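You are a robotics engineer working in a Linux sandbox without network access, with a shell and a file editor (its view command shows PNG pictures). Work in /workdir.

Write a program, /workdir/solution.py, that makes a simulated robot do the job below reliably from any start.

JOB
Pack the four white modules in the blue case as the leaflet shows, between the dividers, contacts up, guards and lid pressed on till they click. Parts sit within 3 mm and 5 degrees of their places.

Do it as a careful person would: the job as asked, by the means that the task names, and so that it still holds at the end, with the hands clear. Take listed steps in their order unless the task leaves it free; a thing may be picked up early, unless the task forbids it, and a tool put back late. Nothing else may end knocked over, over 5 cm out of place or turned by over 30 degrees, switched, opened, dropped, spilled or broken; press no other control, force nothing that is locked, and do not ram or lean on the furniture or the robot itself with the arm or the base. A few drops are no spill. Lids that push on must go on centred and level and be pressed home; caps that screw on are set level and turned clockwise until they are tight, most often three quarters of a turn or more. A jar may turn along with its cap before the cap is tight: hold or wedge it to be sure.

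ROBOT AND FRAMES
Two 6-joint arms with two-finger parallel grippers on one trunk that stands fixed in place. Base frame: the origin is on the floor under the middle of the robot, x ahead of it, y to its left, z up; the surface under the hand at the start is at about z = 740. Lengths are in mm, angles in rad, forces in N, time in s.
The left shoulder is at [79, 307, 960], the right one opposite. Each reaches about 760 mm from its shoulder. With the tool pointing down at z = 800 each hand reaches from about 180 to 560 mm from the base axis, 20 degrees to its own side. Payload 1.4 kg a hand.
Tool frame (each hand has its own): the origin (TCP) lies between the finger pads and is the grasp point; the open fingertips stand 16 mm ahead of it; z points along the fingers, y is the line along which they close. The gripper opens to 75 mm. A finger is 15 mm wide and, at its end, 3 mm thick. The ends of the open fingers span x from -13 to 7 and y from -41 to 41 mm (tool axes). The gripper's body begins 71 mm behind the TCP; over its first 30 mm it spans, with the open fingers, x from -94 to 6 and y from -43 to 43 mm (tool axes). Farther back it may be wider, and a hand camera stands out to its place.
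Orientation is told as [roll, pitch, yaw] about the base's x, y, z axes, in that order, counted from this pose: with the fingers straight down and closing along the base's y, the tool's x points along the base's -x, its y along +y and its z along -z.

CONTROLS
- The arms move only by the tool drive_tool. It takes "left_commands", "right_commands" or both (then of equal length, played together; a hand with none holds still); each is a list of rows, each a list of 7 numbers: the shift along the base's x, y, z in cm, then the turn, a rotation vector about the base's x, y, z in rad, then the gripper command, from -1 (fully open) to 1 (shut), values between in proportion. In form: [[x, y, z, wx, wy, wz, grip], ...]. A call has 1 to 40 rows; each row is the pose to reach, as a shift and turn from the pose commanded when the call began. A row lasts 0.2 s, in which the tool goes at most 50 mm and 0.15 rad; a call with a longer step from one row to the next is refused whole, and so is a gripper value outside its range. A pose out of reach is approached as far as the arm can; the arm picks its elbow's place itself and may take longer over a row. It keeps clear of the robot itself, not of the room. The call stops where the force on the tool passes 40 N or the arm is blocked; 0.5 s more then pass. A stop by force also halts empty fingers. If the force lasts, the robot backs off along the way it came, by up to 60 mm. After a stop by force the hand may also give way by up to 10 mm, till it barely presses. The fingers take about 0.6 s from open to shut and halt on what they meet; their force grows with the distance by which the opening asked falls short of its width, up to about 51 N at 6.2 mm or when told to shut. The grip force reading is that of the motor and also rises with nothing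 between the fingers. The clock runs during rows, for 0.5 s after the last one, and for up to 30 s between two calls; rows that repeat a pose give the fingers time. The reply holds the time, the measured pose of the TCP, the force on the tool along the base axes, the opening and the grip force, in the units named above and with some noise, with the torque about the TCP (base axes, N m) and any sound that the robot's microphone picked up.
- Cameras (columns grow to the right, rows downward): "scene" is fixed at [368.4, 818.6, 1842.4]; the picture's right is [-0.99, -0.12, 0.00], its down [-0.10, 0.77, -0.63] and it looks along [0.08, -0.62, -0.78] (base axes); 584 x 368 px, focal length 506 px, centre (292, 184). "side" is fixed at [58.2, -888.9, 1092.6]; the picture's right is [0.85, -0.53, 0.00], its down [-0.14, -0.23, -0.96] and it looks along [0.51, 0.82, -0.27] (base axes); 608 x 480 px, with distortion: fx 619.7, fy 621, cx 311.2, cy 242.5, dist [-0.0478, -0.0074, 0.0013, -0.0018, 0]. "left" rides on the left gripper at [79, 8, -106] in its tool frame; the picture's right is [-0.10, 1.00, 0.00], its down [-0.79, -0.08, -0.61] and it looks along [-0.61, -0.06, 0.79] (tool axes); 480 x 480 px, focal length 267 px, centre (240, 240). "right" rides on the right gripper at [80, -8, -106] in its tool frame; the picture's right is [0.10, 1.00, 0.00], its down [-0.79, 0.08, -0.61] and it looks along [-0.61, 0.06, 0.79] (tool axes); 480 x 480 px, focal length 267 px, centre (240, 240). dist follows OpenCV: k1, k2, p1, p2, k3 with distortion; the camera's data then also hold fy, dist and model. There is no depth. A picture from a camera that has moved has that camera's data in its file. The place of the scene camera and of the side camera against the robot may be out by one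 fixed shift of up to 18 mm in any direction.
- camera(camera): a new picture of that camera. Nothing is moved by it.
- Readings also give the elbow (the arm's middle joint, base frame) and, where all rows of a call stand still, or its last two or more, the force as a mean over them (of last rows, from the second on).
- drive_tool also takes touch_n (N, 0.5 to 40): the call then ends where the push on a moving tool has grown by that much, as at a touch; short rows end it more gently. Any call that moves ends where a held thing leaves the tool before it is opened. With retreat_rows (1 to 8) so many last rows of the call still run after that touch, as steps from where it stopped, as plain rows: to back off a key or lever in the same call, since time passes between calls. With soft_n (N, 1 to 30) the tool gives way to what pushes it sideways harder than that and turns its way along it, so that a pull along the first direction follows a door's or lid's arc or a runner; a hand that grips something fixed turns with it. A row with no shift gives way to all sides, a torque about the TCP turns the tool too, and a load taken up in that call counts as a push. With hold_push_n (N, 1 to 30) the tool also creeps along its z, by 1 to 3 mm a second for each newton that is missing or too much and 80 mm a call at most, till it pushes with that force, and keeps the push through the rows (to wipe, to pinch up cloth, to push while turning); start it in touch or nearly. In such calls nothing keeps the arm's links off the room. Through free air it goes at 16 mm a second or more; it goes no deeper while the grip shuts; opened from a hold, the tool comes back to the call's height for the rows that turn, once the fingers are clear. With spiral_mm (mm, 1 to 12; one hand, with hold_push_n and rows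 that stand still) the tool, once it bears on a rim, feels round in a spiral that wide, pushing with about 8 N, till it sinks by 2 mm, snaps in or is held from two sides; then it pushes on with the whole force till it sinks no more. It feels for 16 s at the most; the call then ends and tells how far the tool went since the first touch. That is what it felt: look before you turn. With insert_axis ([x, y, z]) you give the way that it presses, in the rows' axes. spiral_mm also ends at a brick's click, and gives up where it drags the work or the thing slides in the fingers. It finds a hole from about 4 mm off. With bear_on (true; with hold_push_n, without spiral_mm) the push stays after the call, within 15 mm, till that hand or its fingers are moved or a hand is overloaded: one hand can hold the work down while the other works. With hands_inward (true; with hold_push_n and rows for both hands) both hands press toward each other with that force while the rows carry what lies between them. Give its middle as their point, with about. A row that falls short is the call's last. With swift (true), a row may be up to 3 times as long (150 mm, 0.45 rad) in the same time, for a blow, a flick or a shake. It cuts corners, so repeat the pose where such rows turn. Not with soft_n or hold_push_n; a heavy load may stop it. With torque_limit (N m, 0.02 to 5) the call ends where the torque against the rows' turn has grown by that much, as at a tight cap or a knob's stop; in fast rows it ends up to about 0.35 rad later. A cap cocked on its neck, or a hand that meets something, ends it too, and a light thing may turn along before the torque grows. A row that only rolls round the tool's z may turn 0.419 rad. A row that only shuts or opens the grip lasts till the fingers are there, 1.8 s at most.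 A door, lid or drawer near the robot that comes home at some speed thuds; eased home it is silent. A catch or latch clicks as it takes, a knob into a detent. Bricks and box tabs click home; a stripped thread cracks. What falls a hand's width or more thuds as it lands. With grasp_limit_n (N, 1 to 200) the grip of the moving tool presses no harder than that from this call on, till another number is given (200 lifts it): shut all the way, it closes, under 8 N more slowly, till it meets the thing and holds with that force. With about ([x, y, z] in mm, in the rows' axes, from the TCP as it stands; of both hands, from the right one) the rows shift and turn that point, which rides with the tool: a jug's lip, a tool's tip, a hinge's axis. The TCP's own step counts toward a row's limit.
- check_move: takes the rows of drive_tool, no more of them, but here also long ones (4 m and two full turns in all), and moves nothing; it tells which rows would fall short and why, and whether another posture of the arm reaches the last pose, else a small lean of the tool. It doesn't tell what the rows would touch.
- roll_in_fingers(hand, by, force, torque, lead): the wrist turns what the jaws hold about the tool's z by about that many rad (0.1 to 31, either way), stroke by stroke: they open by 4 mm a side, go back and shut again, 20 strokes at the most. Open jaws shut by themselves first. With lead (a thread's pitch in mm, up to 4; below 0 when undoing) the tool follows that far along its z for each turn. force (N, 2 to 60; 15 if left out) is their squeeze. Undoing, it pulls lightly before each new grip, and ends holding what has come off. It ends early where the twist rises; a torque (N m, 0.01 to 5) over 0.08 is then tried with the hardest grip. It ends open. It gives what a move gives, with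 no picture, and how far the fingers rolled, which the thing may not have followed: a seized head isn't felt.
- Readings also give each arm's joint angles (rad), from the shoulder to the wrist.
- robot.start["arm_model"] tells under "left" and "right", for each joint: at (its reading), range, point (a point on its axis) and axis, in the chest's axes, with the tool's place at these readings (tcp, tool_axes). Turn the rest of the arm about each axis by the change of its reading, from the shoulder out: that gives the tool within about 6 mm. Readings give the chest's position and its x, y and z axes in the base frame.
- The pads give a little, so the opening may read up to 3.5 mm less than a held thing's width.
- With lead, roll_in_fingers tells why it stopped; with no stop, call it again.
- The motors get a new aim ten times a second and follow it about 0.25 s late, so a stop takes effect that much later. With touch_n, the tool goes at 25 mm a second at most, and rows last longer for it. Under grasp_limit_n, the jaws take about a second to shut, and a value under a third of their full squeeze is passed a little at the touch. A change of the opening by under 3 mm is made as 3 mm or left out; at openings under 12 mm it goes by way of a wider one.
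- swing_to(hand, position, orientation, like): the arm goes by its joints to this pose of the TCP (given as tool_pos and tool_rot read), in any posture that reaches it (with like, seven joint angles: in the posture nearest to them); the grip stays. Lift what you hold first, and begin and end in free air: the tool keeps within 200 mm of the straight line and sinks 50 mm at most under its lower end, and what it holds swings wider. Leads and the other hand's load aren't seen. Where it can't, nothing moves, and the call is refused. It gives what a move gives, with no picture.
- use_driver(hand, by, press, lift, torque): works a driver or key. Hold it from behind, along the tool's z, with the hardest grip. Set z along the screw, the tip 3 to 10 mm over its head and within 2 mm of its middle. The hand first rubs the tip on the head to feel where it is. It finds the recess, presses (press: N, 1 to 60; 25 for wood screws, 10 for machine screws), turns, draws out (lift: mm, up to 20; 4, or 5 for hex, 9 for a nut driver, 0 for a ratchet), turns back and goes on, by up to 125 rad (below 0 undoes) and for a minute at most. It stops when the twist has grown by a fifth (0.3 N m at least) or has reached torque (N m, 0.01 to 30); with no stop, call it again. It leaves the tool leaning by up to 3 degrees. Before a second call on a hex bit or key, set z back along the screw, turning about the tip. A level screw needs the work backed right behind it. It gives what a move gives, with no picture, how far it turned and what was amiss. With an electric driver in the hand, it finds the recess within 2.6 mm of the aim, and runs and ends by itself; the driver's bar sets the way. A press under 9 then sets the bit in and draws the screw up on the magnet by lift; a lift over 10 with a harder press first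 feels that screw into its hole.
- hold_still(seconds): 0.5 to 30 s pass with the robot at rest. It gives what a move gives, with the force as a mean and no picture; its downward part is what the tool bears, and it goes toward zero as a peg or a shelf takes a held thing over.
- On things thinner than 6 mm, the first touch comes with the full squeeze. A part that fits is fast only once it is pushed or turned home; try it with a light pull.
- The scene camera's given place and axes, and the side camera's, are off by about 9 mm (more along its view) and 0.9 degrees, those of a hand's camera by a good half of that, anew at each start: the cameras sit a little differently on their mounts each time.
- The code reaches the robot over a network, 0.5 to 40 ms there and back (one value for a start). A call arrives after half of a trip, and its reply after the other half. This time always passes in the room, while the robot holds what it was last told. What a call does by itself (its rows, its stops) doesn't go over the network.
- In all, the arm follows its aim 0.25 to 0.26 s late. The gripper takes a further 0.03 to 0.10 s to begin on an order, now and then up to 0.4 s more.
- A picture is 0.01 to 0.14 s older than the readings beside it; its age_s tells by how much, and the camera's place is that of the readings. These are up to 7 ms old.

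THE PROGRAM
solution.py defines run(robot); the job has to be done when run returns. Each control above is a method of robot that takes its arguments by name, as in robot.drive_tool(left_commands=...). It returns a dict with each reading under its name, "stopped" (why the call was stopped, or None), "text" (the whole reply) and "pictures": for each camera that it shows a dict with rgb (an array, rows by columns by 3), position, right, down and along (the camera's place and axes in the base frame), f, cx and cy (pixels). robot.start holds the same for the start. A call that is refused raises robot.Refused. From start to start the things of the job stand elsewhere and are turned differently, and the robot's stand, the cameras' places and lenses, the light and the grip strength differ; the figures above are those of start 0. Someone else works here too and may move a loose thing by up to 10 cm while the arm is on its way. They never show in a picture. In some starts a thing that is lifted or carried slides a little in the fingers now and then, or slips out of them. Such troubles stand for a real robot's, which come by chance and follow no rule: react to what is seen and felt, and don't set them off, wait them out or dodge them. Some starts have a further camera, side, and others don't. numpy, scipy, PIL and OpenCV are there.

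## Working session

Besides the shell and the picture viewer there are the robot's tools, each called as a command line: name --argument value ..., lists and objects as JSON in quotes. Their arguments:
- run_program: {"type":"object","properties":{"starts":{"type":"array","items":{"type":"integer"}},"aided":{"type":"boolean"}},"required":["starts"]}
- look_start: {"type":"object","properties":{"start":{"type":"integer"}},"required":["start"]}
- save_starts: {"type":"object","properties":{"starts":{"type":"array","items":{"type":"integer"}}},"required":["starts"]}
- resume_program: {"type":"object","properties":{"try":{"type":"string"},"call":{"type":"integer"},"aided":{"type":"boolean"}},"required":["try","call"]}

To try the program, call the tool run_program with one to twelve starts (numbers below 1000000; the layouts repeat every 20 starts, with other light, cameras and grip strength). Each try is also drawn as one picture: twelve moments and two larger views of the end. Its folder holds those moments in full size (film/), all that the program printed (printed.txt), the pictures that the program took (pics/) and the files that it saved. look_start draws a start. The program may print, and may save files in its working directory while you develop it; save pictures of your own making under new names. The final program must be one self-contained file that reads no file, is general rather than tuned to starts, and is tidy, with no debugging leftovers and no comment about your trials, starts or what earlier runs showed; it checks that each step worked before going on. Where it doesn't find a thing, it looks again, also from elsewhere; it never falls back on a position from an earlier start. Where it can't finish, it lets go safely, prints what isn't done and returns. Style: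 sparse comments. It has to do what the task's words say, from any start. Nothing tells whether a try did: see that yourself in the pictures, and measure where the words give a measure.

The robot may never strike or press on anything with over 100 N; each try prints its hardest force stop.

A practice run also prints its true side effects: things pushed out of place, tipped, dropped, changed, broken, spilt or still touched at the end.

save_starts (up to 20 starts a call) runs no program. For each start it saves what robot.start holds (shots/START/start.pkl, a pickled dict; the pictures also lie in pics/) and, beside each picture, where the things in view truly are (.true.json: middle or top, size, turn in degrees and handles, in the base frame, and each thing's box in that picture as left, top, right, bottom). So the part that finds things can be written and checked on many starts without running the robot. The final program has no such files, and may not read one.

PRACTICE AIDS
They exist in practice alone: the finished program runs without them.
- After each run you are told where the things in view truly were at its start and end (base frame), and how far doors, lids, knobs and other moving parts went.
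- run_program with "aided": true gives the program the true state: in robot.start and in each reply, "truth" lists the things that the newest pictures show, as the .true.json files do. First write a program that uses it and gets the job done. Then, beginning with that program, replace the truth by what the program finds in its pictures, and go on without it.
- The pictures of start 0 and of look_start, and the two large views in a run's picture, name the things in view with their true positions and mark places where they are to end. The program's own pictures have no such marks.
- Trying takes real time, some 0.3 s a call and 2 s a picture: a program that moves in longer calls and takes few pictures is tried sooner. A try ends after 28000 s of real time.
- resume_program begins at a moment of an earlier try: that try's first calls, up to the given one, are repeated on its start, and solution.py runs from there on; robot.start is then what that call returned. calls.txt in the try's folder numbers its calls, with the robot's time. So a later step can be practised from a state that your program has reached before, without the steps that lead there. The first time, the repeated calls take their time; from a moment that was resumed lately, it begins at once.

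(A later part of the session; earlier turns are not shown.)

View /workdir/view/scenes0.png

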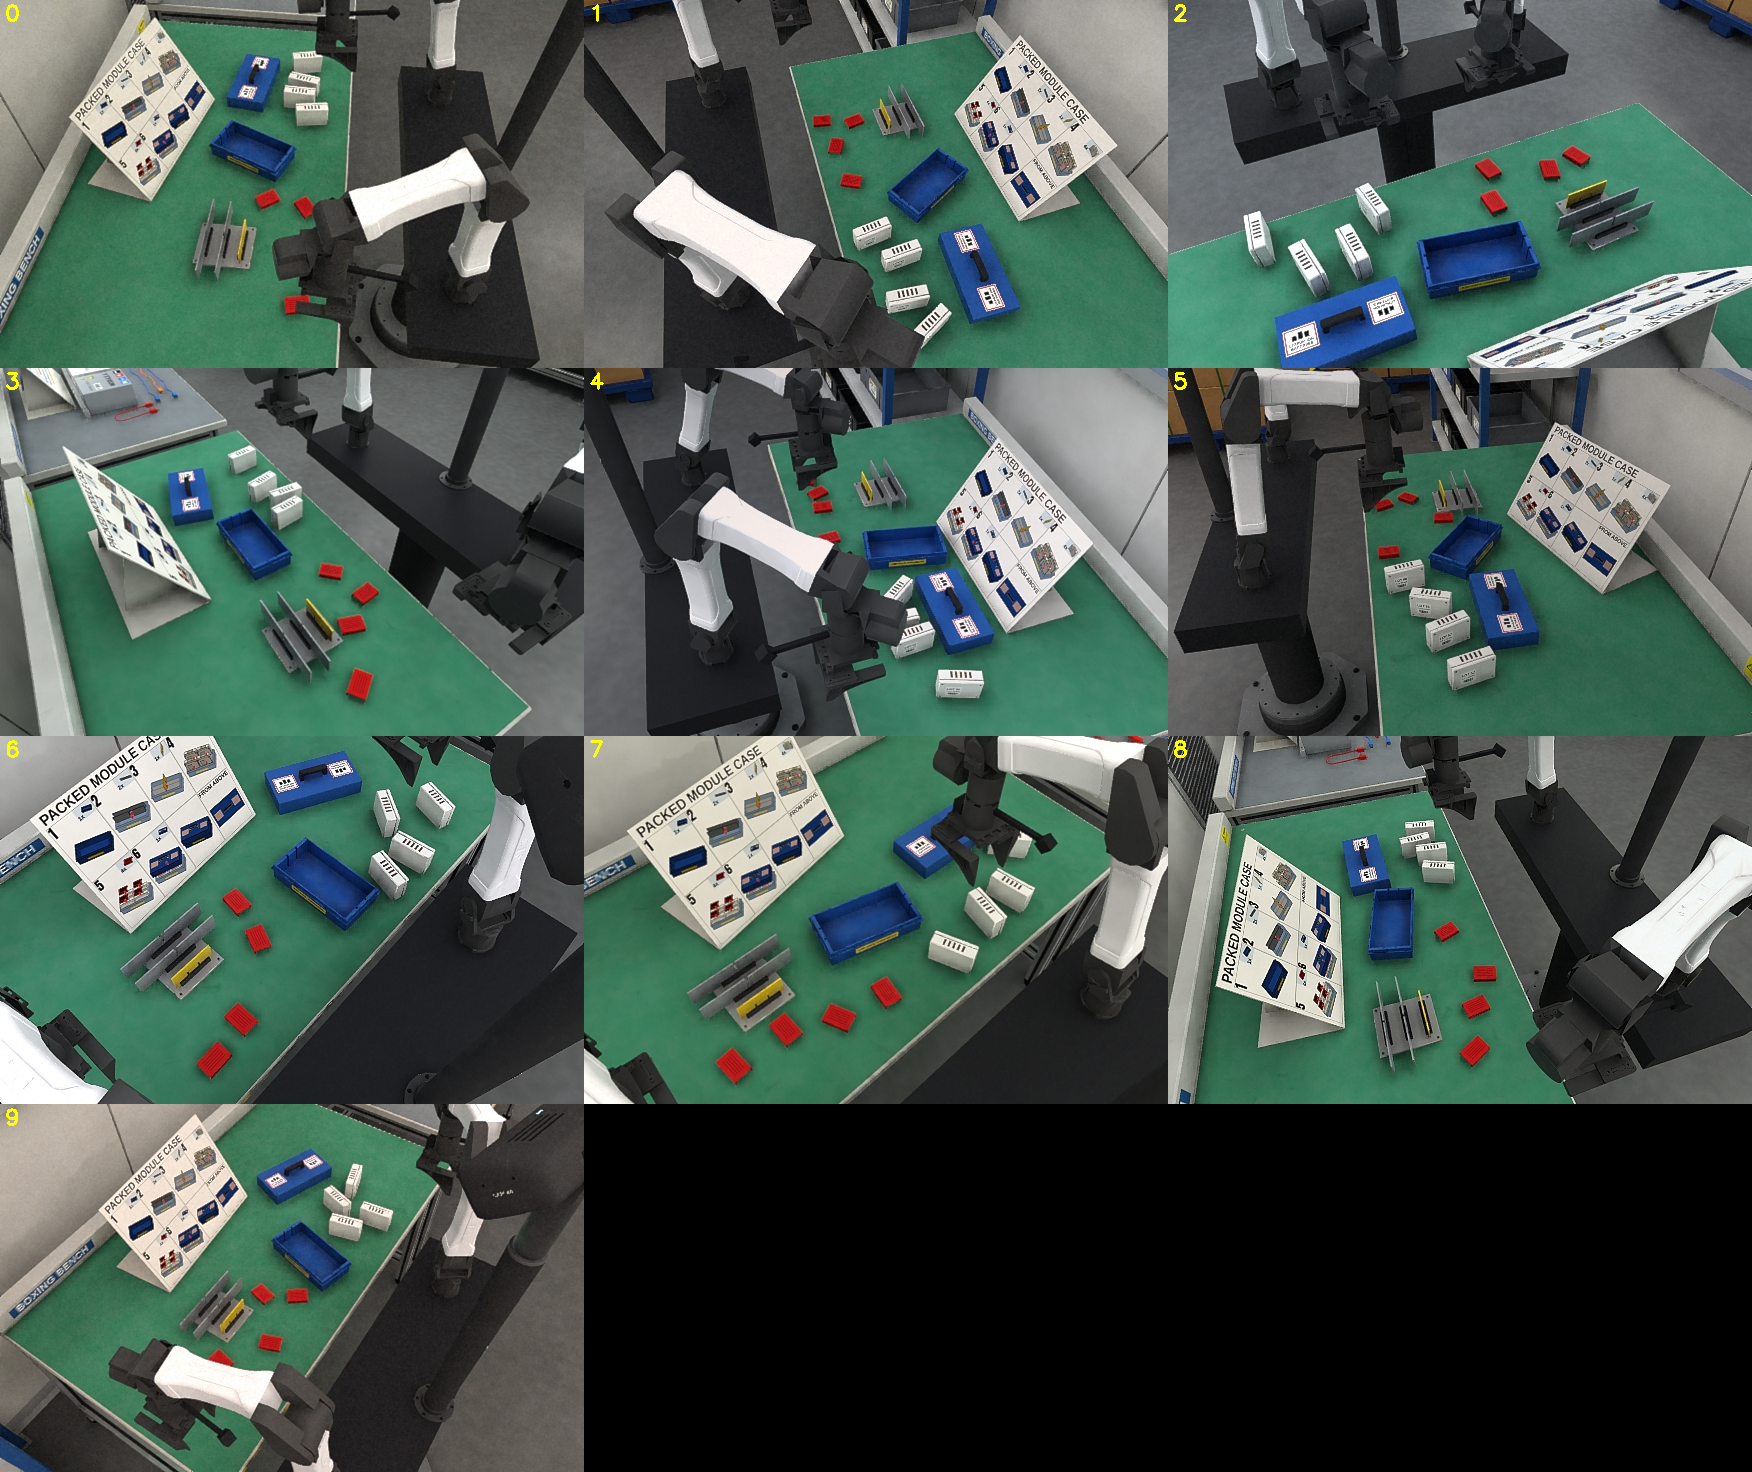

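View /workdir/view/scenes1.png

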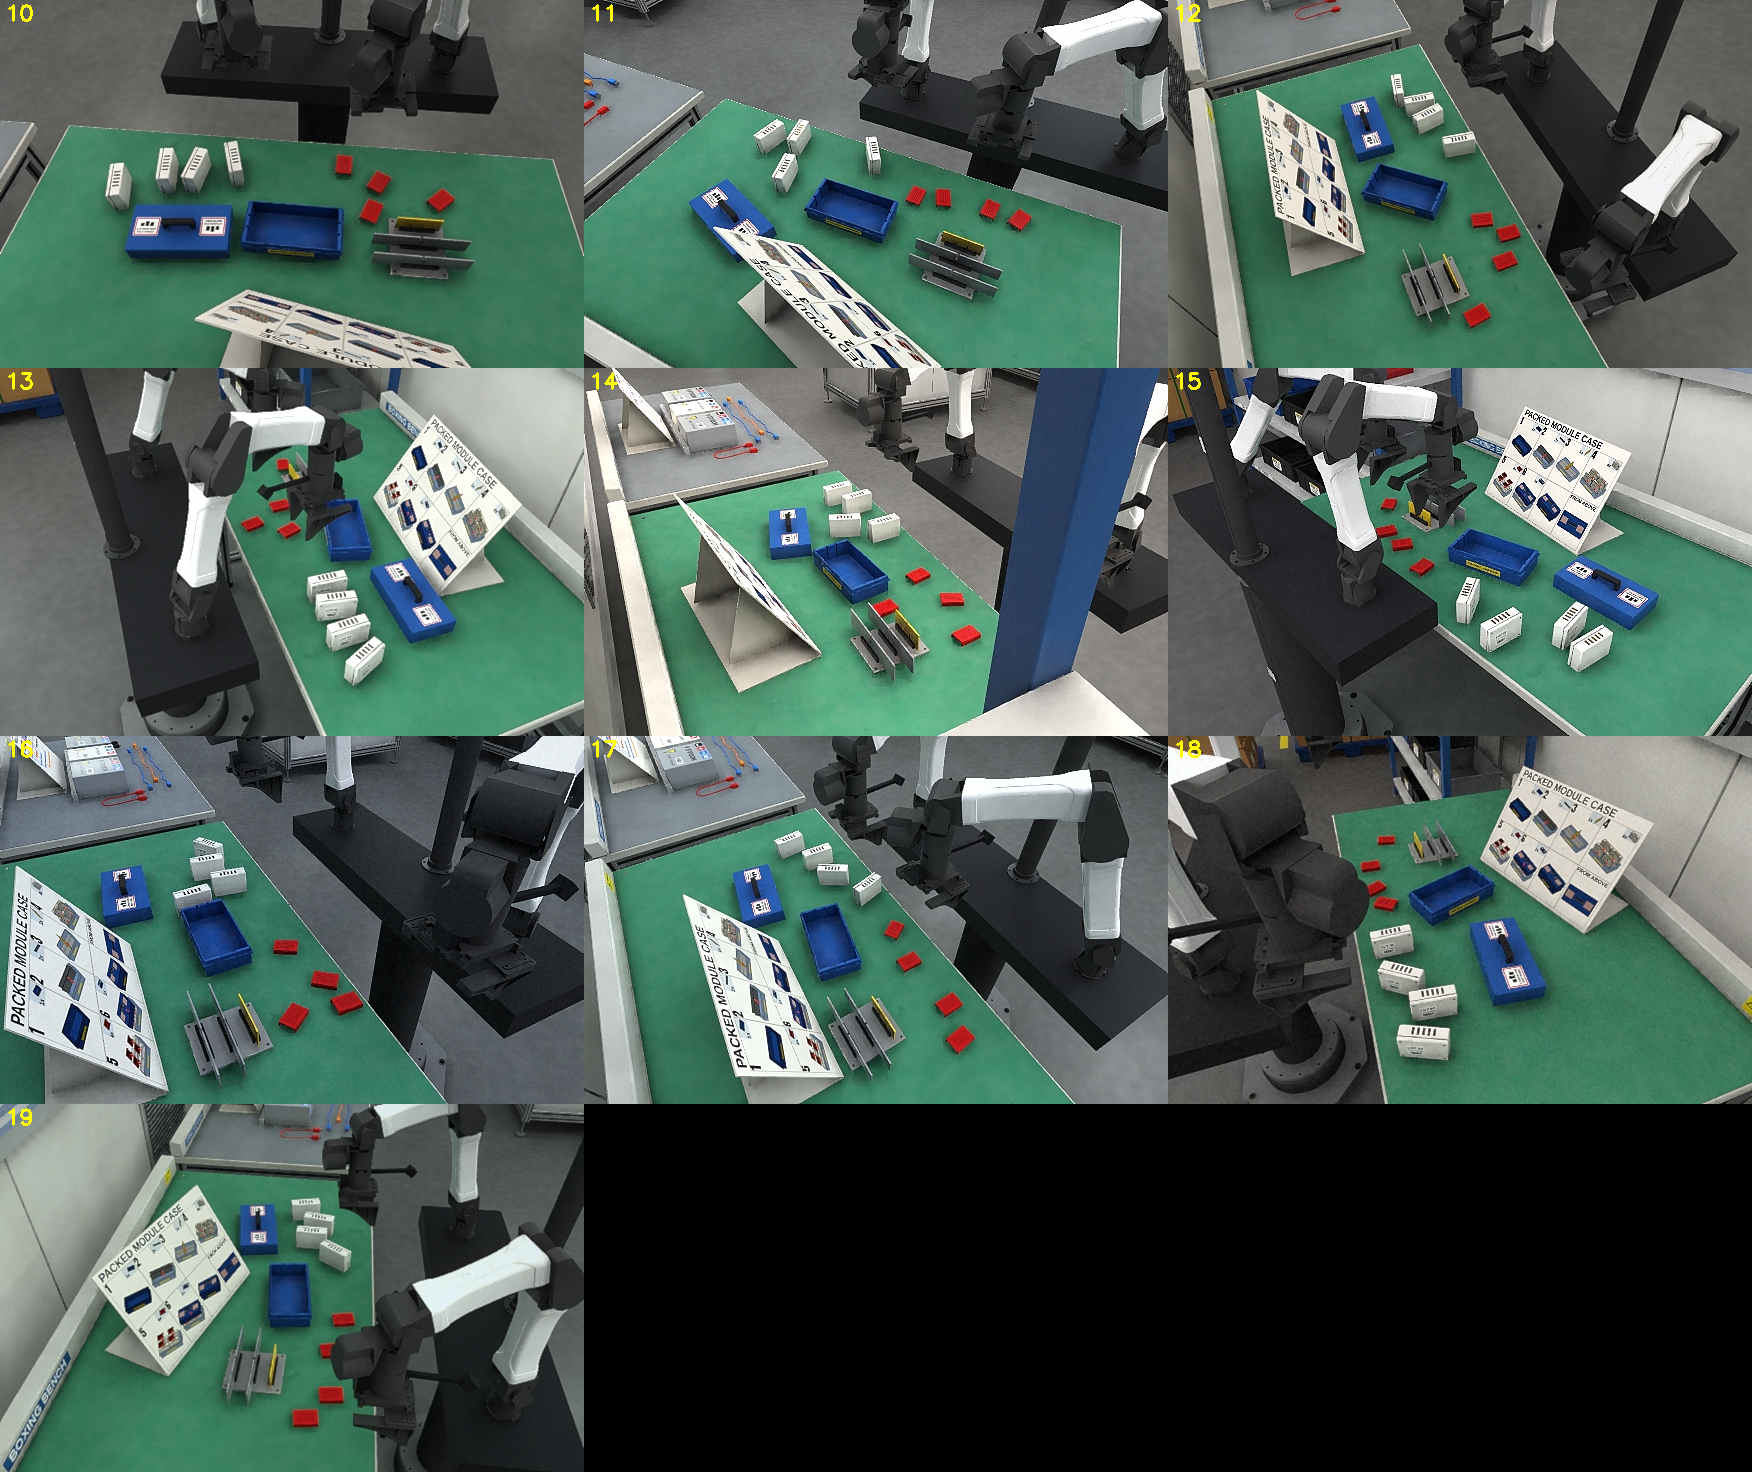

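```bash
cd /workdir; python3 -c "
import cv2,pickle,numpy as np
ims=[]
for s in range(20):
    d=pickle.load(open(f'shots/{s}/start.pkl','rb'))
    im=d['pictures']['side']['rgb'][:,:,::-1].copy()
    print(s,im.shape,d['pictures']['side']['f'])
    im=cv2.resize(im,(456,360))
    cv2.putText(im,str(s),(5,20),0,0.7,(0,255,255),2)
    ims.append(im)
cv2.imwrite(f'view/sides.png',np.vstack([np.hstack(ims[i*4:i*4+4]) for i in range(5)]))
"
```

```text
0 (480, 608, 3) 619.7
1 (480, 608, 3) 619.7
2 (480, 608, 3) 572.0
3 (480, 608, 3) 531.9
4 (480, 608, 3) 619.7
5 (480, 608, 3) 619.7
6 (480, 608, 3) 619.7
7 (480, 608, 3) 619.7
8 (480, 608, 3) 534.3
9 (480, 608, 3) 553.8
10 (480, 608, 3) 481.4
11 (480, 608, 3) 619.7
12 (480, 608, 3) 619.7
13 (480, 608, 3) 566.8
14 (480, 608, 3) 537.4
15 (480, 608, 3) 619.7
16 (480, 608, 3) 614.0
17 (480, 608, 3) 524.9
18 (480, 608, 3) 619.7
19 (480, 608, 3) 505.7
```

View /workdir/view/sides.png

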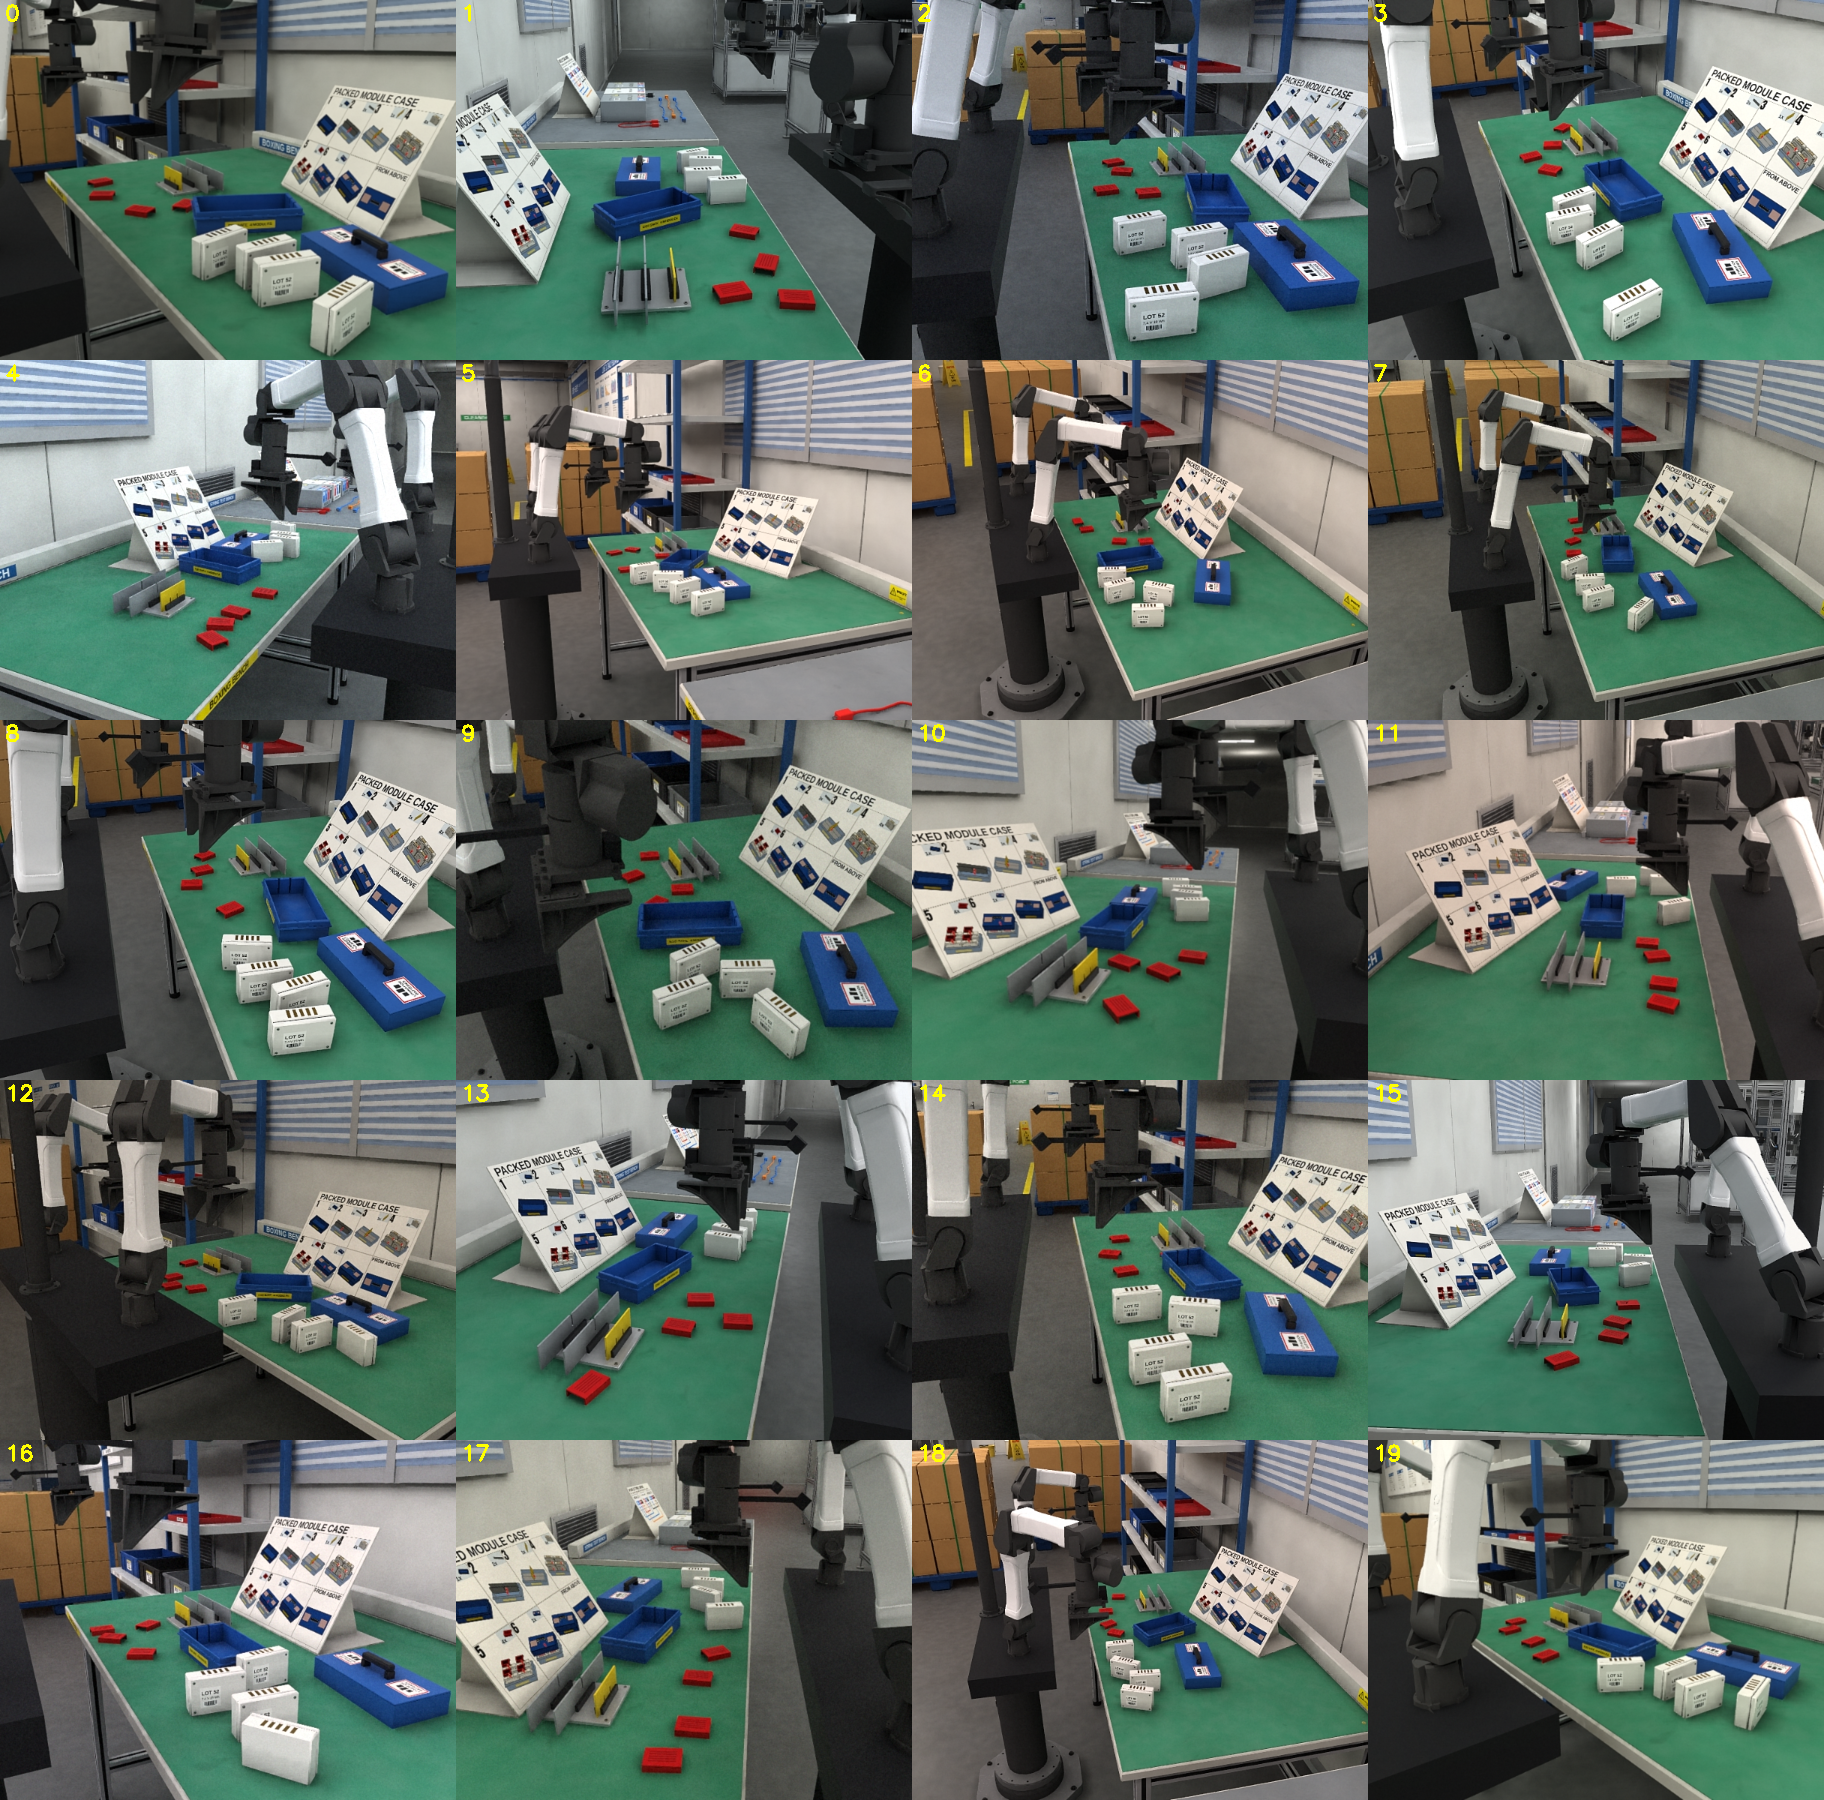

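```bash
cd /workdir; cat > dev/kin.py <<'EOF'
import numpy as np, pickle
from scipy.spatial.transform import Rotation as Rot
from scipy.optimize import least_squares
R0=np.diag([-1.,1,-1])
def rv(v): return Rot.from_rotvec(v).as_matrix()
def rpy(r): return Rot.from_euler('xyz',r).as_matrix()@R0
class Kin:
    def __init__(s,start,side):
        m=start['arm_model'][side]; idx=[0,1,3,4,5,6]
        s.at=np.array(m['at'])[idx]; s.rng=np.array(m['range'])[idx]
        C=np.array(start['chest axes']).T; c=np.array(start['chest position'])
        s.pt=np.array(m['point'])[idx]@C.T+c; s.ax=np.array(m['axis'])[idx]@C.T
        s.ax/=np.linalg.norm(s.ax,axis=1)[:,None]
        s.p=C@np.array(m['tcp'])+c; s.R=C@np.array(m['tool_axes']).T
    def fk(s,q):
        R=np.eye(3);t=np.zeros(3);P=[];A=[]
        for i in range(6):
            P.append(R@s.pt[i]+t);A.append(R@s.ax[i])
            r=rv(s.ax[i]*(q[i]-s.at[i])); t=t+R@(s.pt[i]-r@s.pt[i]); R=R@r
        return R@s.p+t,R@s.R,np.array(P),np.array(A)
    def ik(s,p,R,q0=None):
        q=s.at.copy() if q0 is None else q0.copy()
        for it in range(60):
            a,B,P,A=s.fk(q)
            e=np.r_[p-a,200*Rot.from_matrix(R@B.T).as_rotvec()]
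            if np.linalg.norm(e)<.05: break
            J=np.vstack([np.cross(A,a-P).T,200*A.T])
            d=np.linalg.solve(J.T@J+100*np.eye(6),J.T@e); d*=min(1,.4/np.abs(d).max())
            q=np.clip(q+d,s.rng[:,0],s.rng[:,1])
        return q,np.linalg.norm(e)
if __name__=='__main__':
    np.set_printoptions(precision=3,suppress=True,linewidth=150)
    d=pickle.load(open('shots/0/start.pkl','rb'))
    for side in ['left','right']:
        k=Kin(d,side)
        q=np.array([0,0,np.pi/2,np.pi/2,np.pi/2,0])
        p,R,P,A=k.fk(q);print(side,p,R,P,A,sep='\n')
    k=Kin(d,'left')
    for yaw in [0,1.57,2.0]:
      for lean in [0,10,20,30,45]:
        R=rv([0,-np.radians(lean),0])@rpy([0,0,yaw])
        out=[]
        for z in [760,800,850,900,950]:
            x=300;q=None
            while True:
                q2,e=k.ik(np.array([x,300,z]),R,q)
                if e>1 and x>400: break
                q=q2;x+=5
            out.append(x-5-60)
        print(yaw,lean,out,q)
EOF
python3 dev/kin.py
```

```text
left
[ 281.094  299.935 1043.655]
[[-1.  0.  0.]
 [ 0.  1.  0.]
 [-0. -0. -1.]]
[[  60.12   300.076  919.   ]
 [  80.146  300.077  959.9  ]
 [  80.066  300.056 1223.914]
 [ 325.127  299.947 1283.968]
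 [ 364.62   299.892 1209.958]
 [ 325.114  299.934 1174.662]]
[[ 0.  0. -1.]
 [ 0.  1.  0.]
 [ 0.  1.  0.]
 [ 0.  1.  0.]
 [ 1. -0.  0.]
 [-0. -0.  1.]]
right
[ 280.893 -300.038 1043.616]
[[-1.  0. -0.]
 [ 0.  1.  0.]
 [-0.  0. -1.]]
[[  59.88  -299.924  919.   ]
 [  79.925 -299.874  959.9  ]
 [  79.924 -299.902 1223.872]
 [ 324.885 -300.005 1283.9  ]
 [ 364.38  -299.998 1209.865]
 [ 324.872 -300.044 1174.598]]
[[ 0.  0.  1.]
 [ 0.  1.  0.]
 [ 0.  1. -0.]
 [ 0.  1. -0.]
 [-1.  0. -0.]
 [-0.  0. -1.]]
0 0 [490, 485, 475, 450, 415] [-0.     0.81   0.808  1.523  1.571  0.   ]
0 10 [530, 525, 515, 500, 475] [-0.     0.988  0.463  1.517  1.571  0.   ]
0 20 [575, 570, 560, 545, 520] [-0.     1.009  0.437  1.347  1.571  0.   ]
0 30 [615, 615, 605, 590, 570] [-0.     1.131  0.24   1.245  1.571  0.   ]
0 45 [675, 675, 665, 655, 640] [-0.     1.193  0.24   0.92   1.571 -0.   ]
1.57 0 [530, 525, 515, 495, 455] [-0.097  0.798  0.83   1.514  1.571  1.474]
1.57 10 [575, 570, 560, 545, 520] [-0.09   1.002  0.468  1.498  1.555  1.482]
1.57 20 [615, 610, 605, 590, 570] [-0.086  1.14   0.24   1.412  1.542  1.49 ]
1.57 30 [655, 650, 645, 630, 615] [-0.083  1.152  0.291  1.177  1.53   1.499]
1.57 45 [705, 705, 700, 690, 680] [-0.078  1.257  0.24   0.859  1.516  1.515]
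2.0 0 [550, 545, 535, 510, 475] [-0.088  0.806  0.815  1.52   1.571  1.913]
2.0 10 [595, 590, 580, 565, 540] [-0.081  1.009  0.467  1.491  1.557  1.92 ]
2.0 20 [635, 630, 620, 610, 590] [-0.078  1.153  0.241  1.4    1.544  1.927]
2.0 30 [670, 670, 660, 650, 635] [-0.075  1.175  0.284  1.161  1.534  1.935]
2.0 45 [715, 715, 715, 710, 695] [-0.071  1.208  0.39   0.759  1.521  1.95 ]
```

```bash
cd /workdir; cat > dev/base0.py <<'EOF'
import numpy as np, pickle, os, sys, time
from scipy.spatial.transform import Rotation as Rot
np.set_printoptions(precision=3,suppress=True,linewidth=150)
R0=np.diag([-1.,1,-1])
def rv(v): return Rot.from_rotvec(v).as_matrix()
def rpy(r): return Rot.from_euler('xyz',r).as_matrix()@R0
def logR(R): return Rot.from_matrix(R).as_rotvec()
class Arm:
    def __init__(s,robot,side):
        s.r=robot;s.side=side;s.last=robot.start
        s.p,s.R=s.meas();s.g=-1
    def meas(s): return np.array(s.last[s.side+'_tool_pos']),rpy(s.last[s.side+'_tool_rot'])
    def go(s,p,R=None,g=None,step=35,hold=0,**kw):
        R=s.R if R is None else R; g=s.g if g is None else g
        d=np.array(p)-s.p;w=logR(R@s.R.T)
        n=max(1,int(np.ceil(max(np.linalg.norm(d)/step,np.linalg.norm(w)/.12))))
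        rows=[[*(d*k/n/10),*(w*k/n),g] for k in list(range(1,n+1))+[n]*hold]
        s.last=s.r.drive_tool(**{s.side+'_commands':[[float(x) for x in r] for r in rows]},**kw)
        s.p,s.R,s.g=np.array(p,float),R,g
        m,M=s.meas()
        print(s.side,'cmd',s.p,'err',m-s.p,np.degrees(logR(M@R.T)),'F',s.last[s.side+'_force'],'w',s.last[s.side+'_gripper_width'],s.last['stopped'],list(s.last['pictures']))
        return s.last
    def pic(s,name):
        r=s.r.camera(camera=s.side)
        pickle.dump(r,open(name+'.pkl','wb'))
        return r
EOF
cat dev/base0.py > solution.py; cat >> solution.py <<'EOF'
def run(robot):
    print(os.getcwd(), os.listdir('.'))
    print([a for a in dir(robot) if not a.startswith('_')])
    R=Arm(robot,'right');L=Arm(robot,'left')
    lean=lambda a,yaw=0: rv([0,0,yaw])@rv([0,-np.radians(a),0])@R0
    r=R.go([600,-150,950],lean(30,.3)); print(r['text'])
    r=R.pic('leaf0'); print(r['text'])
    R.go([670,-130,900],lean(40,.3)); R.pic('leaf1')
    R.go([670,-50,900],lean(45,.3)); R.pic('leaf2')
    R.go([660,-220,900],lean(40,.3)); R.pic('leaf3')
    R.go([540,-130,900],lean(10,0)); R.pic('case0')
    R.go([540,-120,830],lean(5,-.4)); R.pic('case1')
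    R.go([570,-127,820],lean(10,0)); R.pic('case2')
    R.go([500,-130,900],lean(0,0)); 
    R.go([440,-283,860],lean(0,0)); R.pic('mod0')
    R.go([560,-420,870],lean(15,0)); R.pic('lid0')
    L.go([540,180,900],lean(10,0)); L.pic('rack0')
    L.go([560,180,830],lean(15,0)); L.pic('rack1')
    L.go([510,180,830],lean(35,0)); L.pic('rack2')
    L.go([500,250,900],lean(0,0))
    L.go([560,200,840],rv([0,-.2,0])@lean(0,-1.57)); L.pic('rack3')
    L.go([450,320,900],lean(0,0))
    L.go([400,320,790],lean(0,0)); L.pic('guard0')
    L.go([400,320,900],lean(0,0))
EOF
```

```text
(no output)
```

run_program --starts '[0]' --aided true

```text
start 0: the program ran to its end; ended at 32 s after 32 calls; force stops 0; side effects: none; picture: runs/003_start0/film.png
truly, at the start (base frame, mm): transit case middle [572.0, -127.0, 764.0], turned -23.0 degrees; long divider middle [595.0, 180.0, 771.0], turned -90.0 degrees; long divider middle [640.0, 180.0, 771.0], turned -90.0 degrees; cross divider middle [550.0, 180.0, 771.0], turned -90.0 degrees; white module middle [418.0, -283.0, 772.0], turned 10.0 degrees; white module middle [461.0, -351.0, 772.0], turned -2.0 degrees; white module middle [453.0, -411.0, 772.0], turned -12.0 degrees; white module middle [453.0, -525.0, 772.0], turned 14.0 degrees; contact guard middle [510.0, 27.0, 746.0], turned 35.0 degrees; contact guard middle [407.0, 44.0, 746.0], turned 127.0 degrees; contact guard middle [370.0, 199.0, 746.0], turned -29.0 degrees; contact guard middle [401.0, 320.0, 746.0], turned 12.0 degrees; case lid middle [612.0, -422.0, 773.0], turned -97.0 degrees
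truly, at the end (base frame, mm): transit case middle [572.0, -127.0, 764.0], turned -23.0 degrees; long divider middle [595.0, 180.0, 771.0], turned -90.0 degrees; long divider middle [640.0, 180.0, 771.0], turned -90.0 degrees; cross divider middle [550.0, 180.0, 771.0], turned -90.0 degrees; white module middle [418.0, -283.0, 772.0], turned 10.0 degrees; white module middle [461.0, -351.0, 772.0], turned -2.0 degrees; white module middle [453.0, -411.0, 772.0], turned -12.0 degrees; white module middle [453.0, -525.0, 772.0], turned 14.0 degrees; contact guard middle [510.0, 27.0, 746.0], turned 35.0 degrees; contact guard middle [407.0, 44.0, 746.0], turned 127.0 degrees; contact guard middle [370.0, 199.0, 746.0], turned -29.0 degrees; contact guard middle [401.0, 320.0, 746.0], turned 12.0 degrees; case lid middle [612.0, -422.0, 773.0], turned -97.0 degrees; leaflet middle [866.0, -159.0, 873.0], turned -102.0 degrees
moment: [0.01, -0.03, -0.02]
left_gripper_width: 75.0
left_finger_force: 0.1
left_joint angles: [-0.351, 0.12, 0.0, 1.761, 1.269, 1.576, -0.34]
left_elbow: [109.0, 318.1, 1222.0]
right_tool_pos: [605.4, -152.2, 958.5]
right_tool_rot: [-0.002, -0.553, 0.285]
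right_force: [-7.5, -2.2, -2.0]
right_moment: [0.04, -0.07, -0.07]
right_gripper_width: 75.0
right_finger_force: 0.0
right_joint angles: [0.264, 0.946, 0.0, 0.576, 1.065, 1.562, -0.017]
right_elbow: [285.9, -239.0, 1114.2]
right joints allow a turn about the tool's z of: [2.094, -2.094]
chest position: [-0.0, 0.1, 959.9]
chest axes: [[1.0, 0.0, 0.0], [0.0, 1.0, 0.0], [0.0, 0.0, 1.0]]
taken
right cmd [ 670. -130.  900.] err [-2.3 -5.6  2.9] [-0.498  0.276 -0.903] F [-4.6, -2.2, -1.3] w 75.0 None []
right cmd [670. -50. 900.] err [-28.1 -23.3 -45.1] [-2.999  8.87   1.261] F [-24.6, -10.2, -4.5] w 75.0 None []
right cmd [ 660. -220.  900.] err [ -4.9 -22.7 -20.2] [-0.9    3.386 -1.59 ] F [8.6, 0.2, -0.7] w 75.0 None []
right cmd [ 540. -130.  900.] err [ 21.2 -23.9  13.6] [ 2.368 -6.453  2.929] F [-5.9, -1.7, -0.8] w 75.0 None []
right cmd [ 540. -120.  830.] err [  7.7 -27.4   5.7] [ 0.104 -2.728  3.613] F [2.3, 1.4, 0.2] w 75.0 None []
right cmd [ 570. -127.  820.] err [-23.2 -34.  -35.2] [-1.794  4.931 -2.138] F [-24.8, -6.2, -3.1] w 75.0 None []
right cmd [ 500. -130.  900.] err [ 43.4 -21.  -15. ] [  1.772 -10.333  -1.087] F [3.3, 0.6, -1.2] w 75.0 None []
right cmd [ 440. -283.  860.] err [ -0.6 -28.4  -5. ] [-0.289 -0.108 -2.521] F [4.3, -1.8, 0.7] w 75.0 None []
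right cmd [ 560. -420.  870.] err [  7.4 -29.7   6.6] [-0.607 -3.669 -1.999] F [-4.9, 0.9, -1.7] w 75.0 None []
left cmd [540. 180. 900.] err [ 4.8 -1.2  6.8] [-1.311 -2.194 -1.17 ] F [-4.5, 1.5, -0.8] w 75.0 None []
left cmd [560. 180. 830.] err [-8.1  1.1  0.1] [-0.218  1.994 -0.285] F [2.5, -0.7, 0.4] w 75.0 None []
left cmd [510. 180. 830.] err [-13.6   3.9 -14.8] [ 0.732  5.199 -0.772] F [2.9, 0.6, -0.7] w 75.0 None []
left cmd [500. 250. 900.] err [11.3 -1.2  4. ] [ 0.308 -3.894  0.64 ] F [-6.2, 0.2, -1.4] w 75.0 None []
left cmd [560. 200. 840.] err [ -5.    5.2 -13.1] [0.608 2.072 1.673] F [6.1, -2.8, -0.1] w 75.0 None []
left cmd [450. 320. 900.] err [ 4.2  3.  -8.2] [ 0.694  0.391 -1.721] F [5.9, 0.8, 0.6] w 75.0 None []
left cmd [400. 320. 790.] err [-8.1  0.1 -0.8] [ 0.418  2.576 -0.754] F [1.8, -0.7, -1.0] w 75.0 None []
left cmd [400. 320. 900.] err [  2.6   0.2 -10. ] [ 0.574  0.226 -0.689] F [-0.2, 0.8, -1.0] w 75.0 None []
```

```bash
cd /workdir; ls runs/003_start0 runs/003_start0/pics; head -70 runs/003_start0/printed.txt; cat runs/003_start0/calls.txt | head -20
```

```text
runs/003_start0:
calls.txt
case0.pkl
case1.pkl
case2.pkl
film
film.png
guard0.pkl
leaf0.pkl
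leaf1.pkl
leaf2.pkl
leaf3.pkl
lid0.pkl
mod0.pkl
pics
printed.txt
rack0.pkl
rack1.pkl
rack2.pkl
rack3.pkl
solution.py

runs/003_start0/pics:
000_left.json
000_left.png
000_right.json
000_right.png
000_scene.json
000_scene.png
000_side.json
000_side.png
002_right.json
002_right.png
004_right.json
004_right.png
006_right.json
006_right.png
009_right.json
009_right.png
011_right.json
011_right.png
013_right.json
013_right.png
015_right.json
015_right.png
019_right.json
019_right.png
021_right.json
021_right.png
024_left.json
024_left.png
026_left.json
026_left.png
028_left.json
028_left.png
032_left.json
032_left.png
035_left.json
035_left.png
/workdir/runs/003_start0 ['.link', 'solution.py', 'printed.txt', 'pics']
['Refused', 'start']
right cmd [ 600. -150.  950.] err [ 5.4 -2.2  8.5] [ 0.392 -1.641 -0.918] F [-7.5, -2.2, -2.0] w 75.0 None []
time_s: 2.6
left_tool_pos: [298.3, 404.0, 964.3]
left_tool_rot: [0.002, 0.012, 0.011]
left_force: [-0.6, 0.4, -0.7]
left_moment: [0.01, -0.03, -0.02]
left_gripper_width: 75.0
left_finger_force: 0.1
left_joint angles: [-0.351, 0.12, 0.0, 1.761, 1.269, 1.576, -0.34]
left_elbow: [109.0, 318.1, 1222.0]
right_tool_pos: [605.4, -152.2, 958.5]
right_tool_rot: [-0.002, -0.553, 0.285]
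right_force: [-7.5, -2.2, -2.0]
right_moment: [0.04, -0.07, -0.07]
right_gripper_width: 75.0
right_finger_force: 0.0
right_joint angles: [0.264, 0.946, 0.0, 0.576, 1.065, 1.562, -0.017]
right_elbow: [285.9, -239.0, 1114.2]
right joints allow a turn about the tool's z of: [2.094, -2.094]
chest position: [-0.0, 0.1, 959.9]
chest axes: [[1.0, 0.0, 0.0], [0.0, 1.0, 0.0], [0.0, 0.0, 1.0]]
taken
right cmd [ 670. -130.  900.] err [-2.3 -5.6  2.9] [-0.498  0.276 -0.903] F [-4.6, -2.2, -1.3] w 75.0 None []
right cmd [670. -50. 900.] err [-28.1 -23.3 -45.1] [-2.999  8.87   1.261] F [-24.6, -10.2, -4.5] w 75.0 None []
right cmd [ 660. -220.  900.] err [ -4.9 -22.7 -20.2] [-0.9    3.386 -1.59 ] F [8.6, 0.2, -0.7] w 75.0 None []
right cmd [ 540. -130.  900.] err [ 21.2 -23.9  13.6] [ 2.368 -6.453  2.929] F [-5.9, -1.7, -0.8] w 75.0 None []
right cmd [ 540. -120.  830.] err [  7.7 -27.4   5.7] [ 0.104 -2.728  3.613] F [2.3, 1.4, 0.2] w 75.0 None []
right cmd [ 570. -127.  820.] err [-23.2 -34.  -35.2] [-1.794  4.931 -2.138] F [-24.8, -6.2, -3.1] w 75.0 None []
right cmd [ 500. -130.  900.] err [ 43.4 -21.  -15. ] [  1.772 -10.333  -1.087] F [3.3, 0.6, -1.2] w 75.0 None []
right cmd [ 440. -283.  860.] err [ -0.6 -28.4  -5. ] [-0.289 -0.108 -2.521] F [4.3, -1.8, 0.7] w 75.0 None []
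right cmd [ 560. -420.  870.] err [  7.4 -29.7   6.6] [-0.607 -3.669 -1.999] F [-4.9, 0.9, -1.7] w 75.0 None []
left cmd [540. 180. 900.] err [ 4.8 -1.2  6.8] [-1.311 -2.194 -1.17 ] F [-4.5, 1.5, -0.8] w 75.0 None []
left cmd [560. 180. 830.] err [-8.1  1.1  0.1] [-0.218  1.994 -0.285] F [2.5, -0.7, 0.4] w 75.0 None []
left cmd [510. 180. 830.] err [-13.6   3.9 -14.8] [ 0.732  5.199 -0.772] F [2.9, 0.6, -0.7] w 75.0 None []
left cmd [500. 250. 900.] err [11.3 -1.2  4. ] [ 0.308 -3.894  0.64 ] F [-6.2, 0.2, -1.4] w 75.0 None []
left cmd [560. 200. 840.] err [ -5.    5.2 -13.1] [0.608 2.072 1.673] F [6.1, -2.8, -0.1] w 75.0 None []
left cmd [450. 320. 900.] err [ 4.2  3.  -8.2] [ 0.694  0.391 -1.721] F [5.9, 0.8, 0.6] w 75.0 None []
left cmd [400. 320. 790.] err [-8.1  0.1 -0.8] [ 0.418  2.576 -0.754] F [1.8, -0.7, -1.0] w 75.0 None []
left cmd [400. 320. 900.] err [  2.6   0.2 -10. ] [ 0.574  0.226 -0.689] F [-0.2, 0.8, -1.0] w 75.0 None []
1 2.6 s drive_tool
2 2.6 s camera
3 3.8 s drive_tool
4 3.8 s camera
5 5.0 s drive_tool
6 5.0 s camera
7 6.6 s drive_tool
8 6.6 s camera
9 8.3 s drive_tool
10 8.4 s camera
11 9.8 s drive_tool
12 9.8 s camera
13 11.2 s drive_tool
14 11.2 s camera
15 12.6 s drive_tool
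16 14.1 s drive_tool
17 14.1 s camera
18 15.9 s drive_tool
19 15.9 s camera
20 18.5 s drive_tool
```

```bash
cd /workdir; cat > dev/mont.py <<'EOF'
import sys,cv2,numpy as np
def mont(files,out,scale=1.5,cols=2,flip=True,crop=None):
    ims=[]
    for f in files:
        im=cv2.imread(f) if isinstance(f,str) else f
        if flip: im=im[::-1,::-1]
        if crop: im=im[crop[1]:crop[3],crop[0]:crop[2]]
        im=cv2.resize(im,None,fx=scale,fy=scale,interpolation=cv2.INTER_CUBIC)
        if isinstance(f,str): cv2.putText(im,f.split('/')[-1][:-4],(5,18),0,0.55,(0,255,255),1)
        ims.append(im)
    h=max(i.shape[0] for i in ims);w=max(i.shape[1] for i in ims)
    ims=[np.pad(i,((0,h-i.shape[0]),(0,w-i.shape[1]),(0,0))) for i in ims]
    while len(ims)%cols: ims.append(np.zeros_like(ims[0]))
    cv2.imwrite(out,np.vstack([np.hstack(ims[i:i+cols]) for i in range(0,len(ims),cols)]))
if __name__=='__main__':
    import argparse
    a=argparse.ArgumentParser();a.add_argument('out');a.add_argument('files',nargs='+');a.add_argument('-s',type=float,default=1.5);a.add_argument('-c',type=int,default=2);a.add_argument('-n',action='store_true');a.add_argument('--crop',type=int,nargs=4)
    a=a.parse_args();mont(a.files,a.out,a.s,a.c,not a.n,a.crop)
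EOF
P=runs/003_start0/pics; python3 dev/mont.py view/a.png $P/002_right.png $P/004_right.png $P/006_right.png $P/009_right.png -s 1.7
```

```text
(no output)
```

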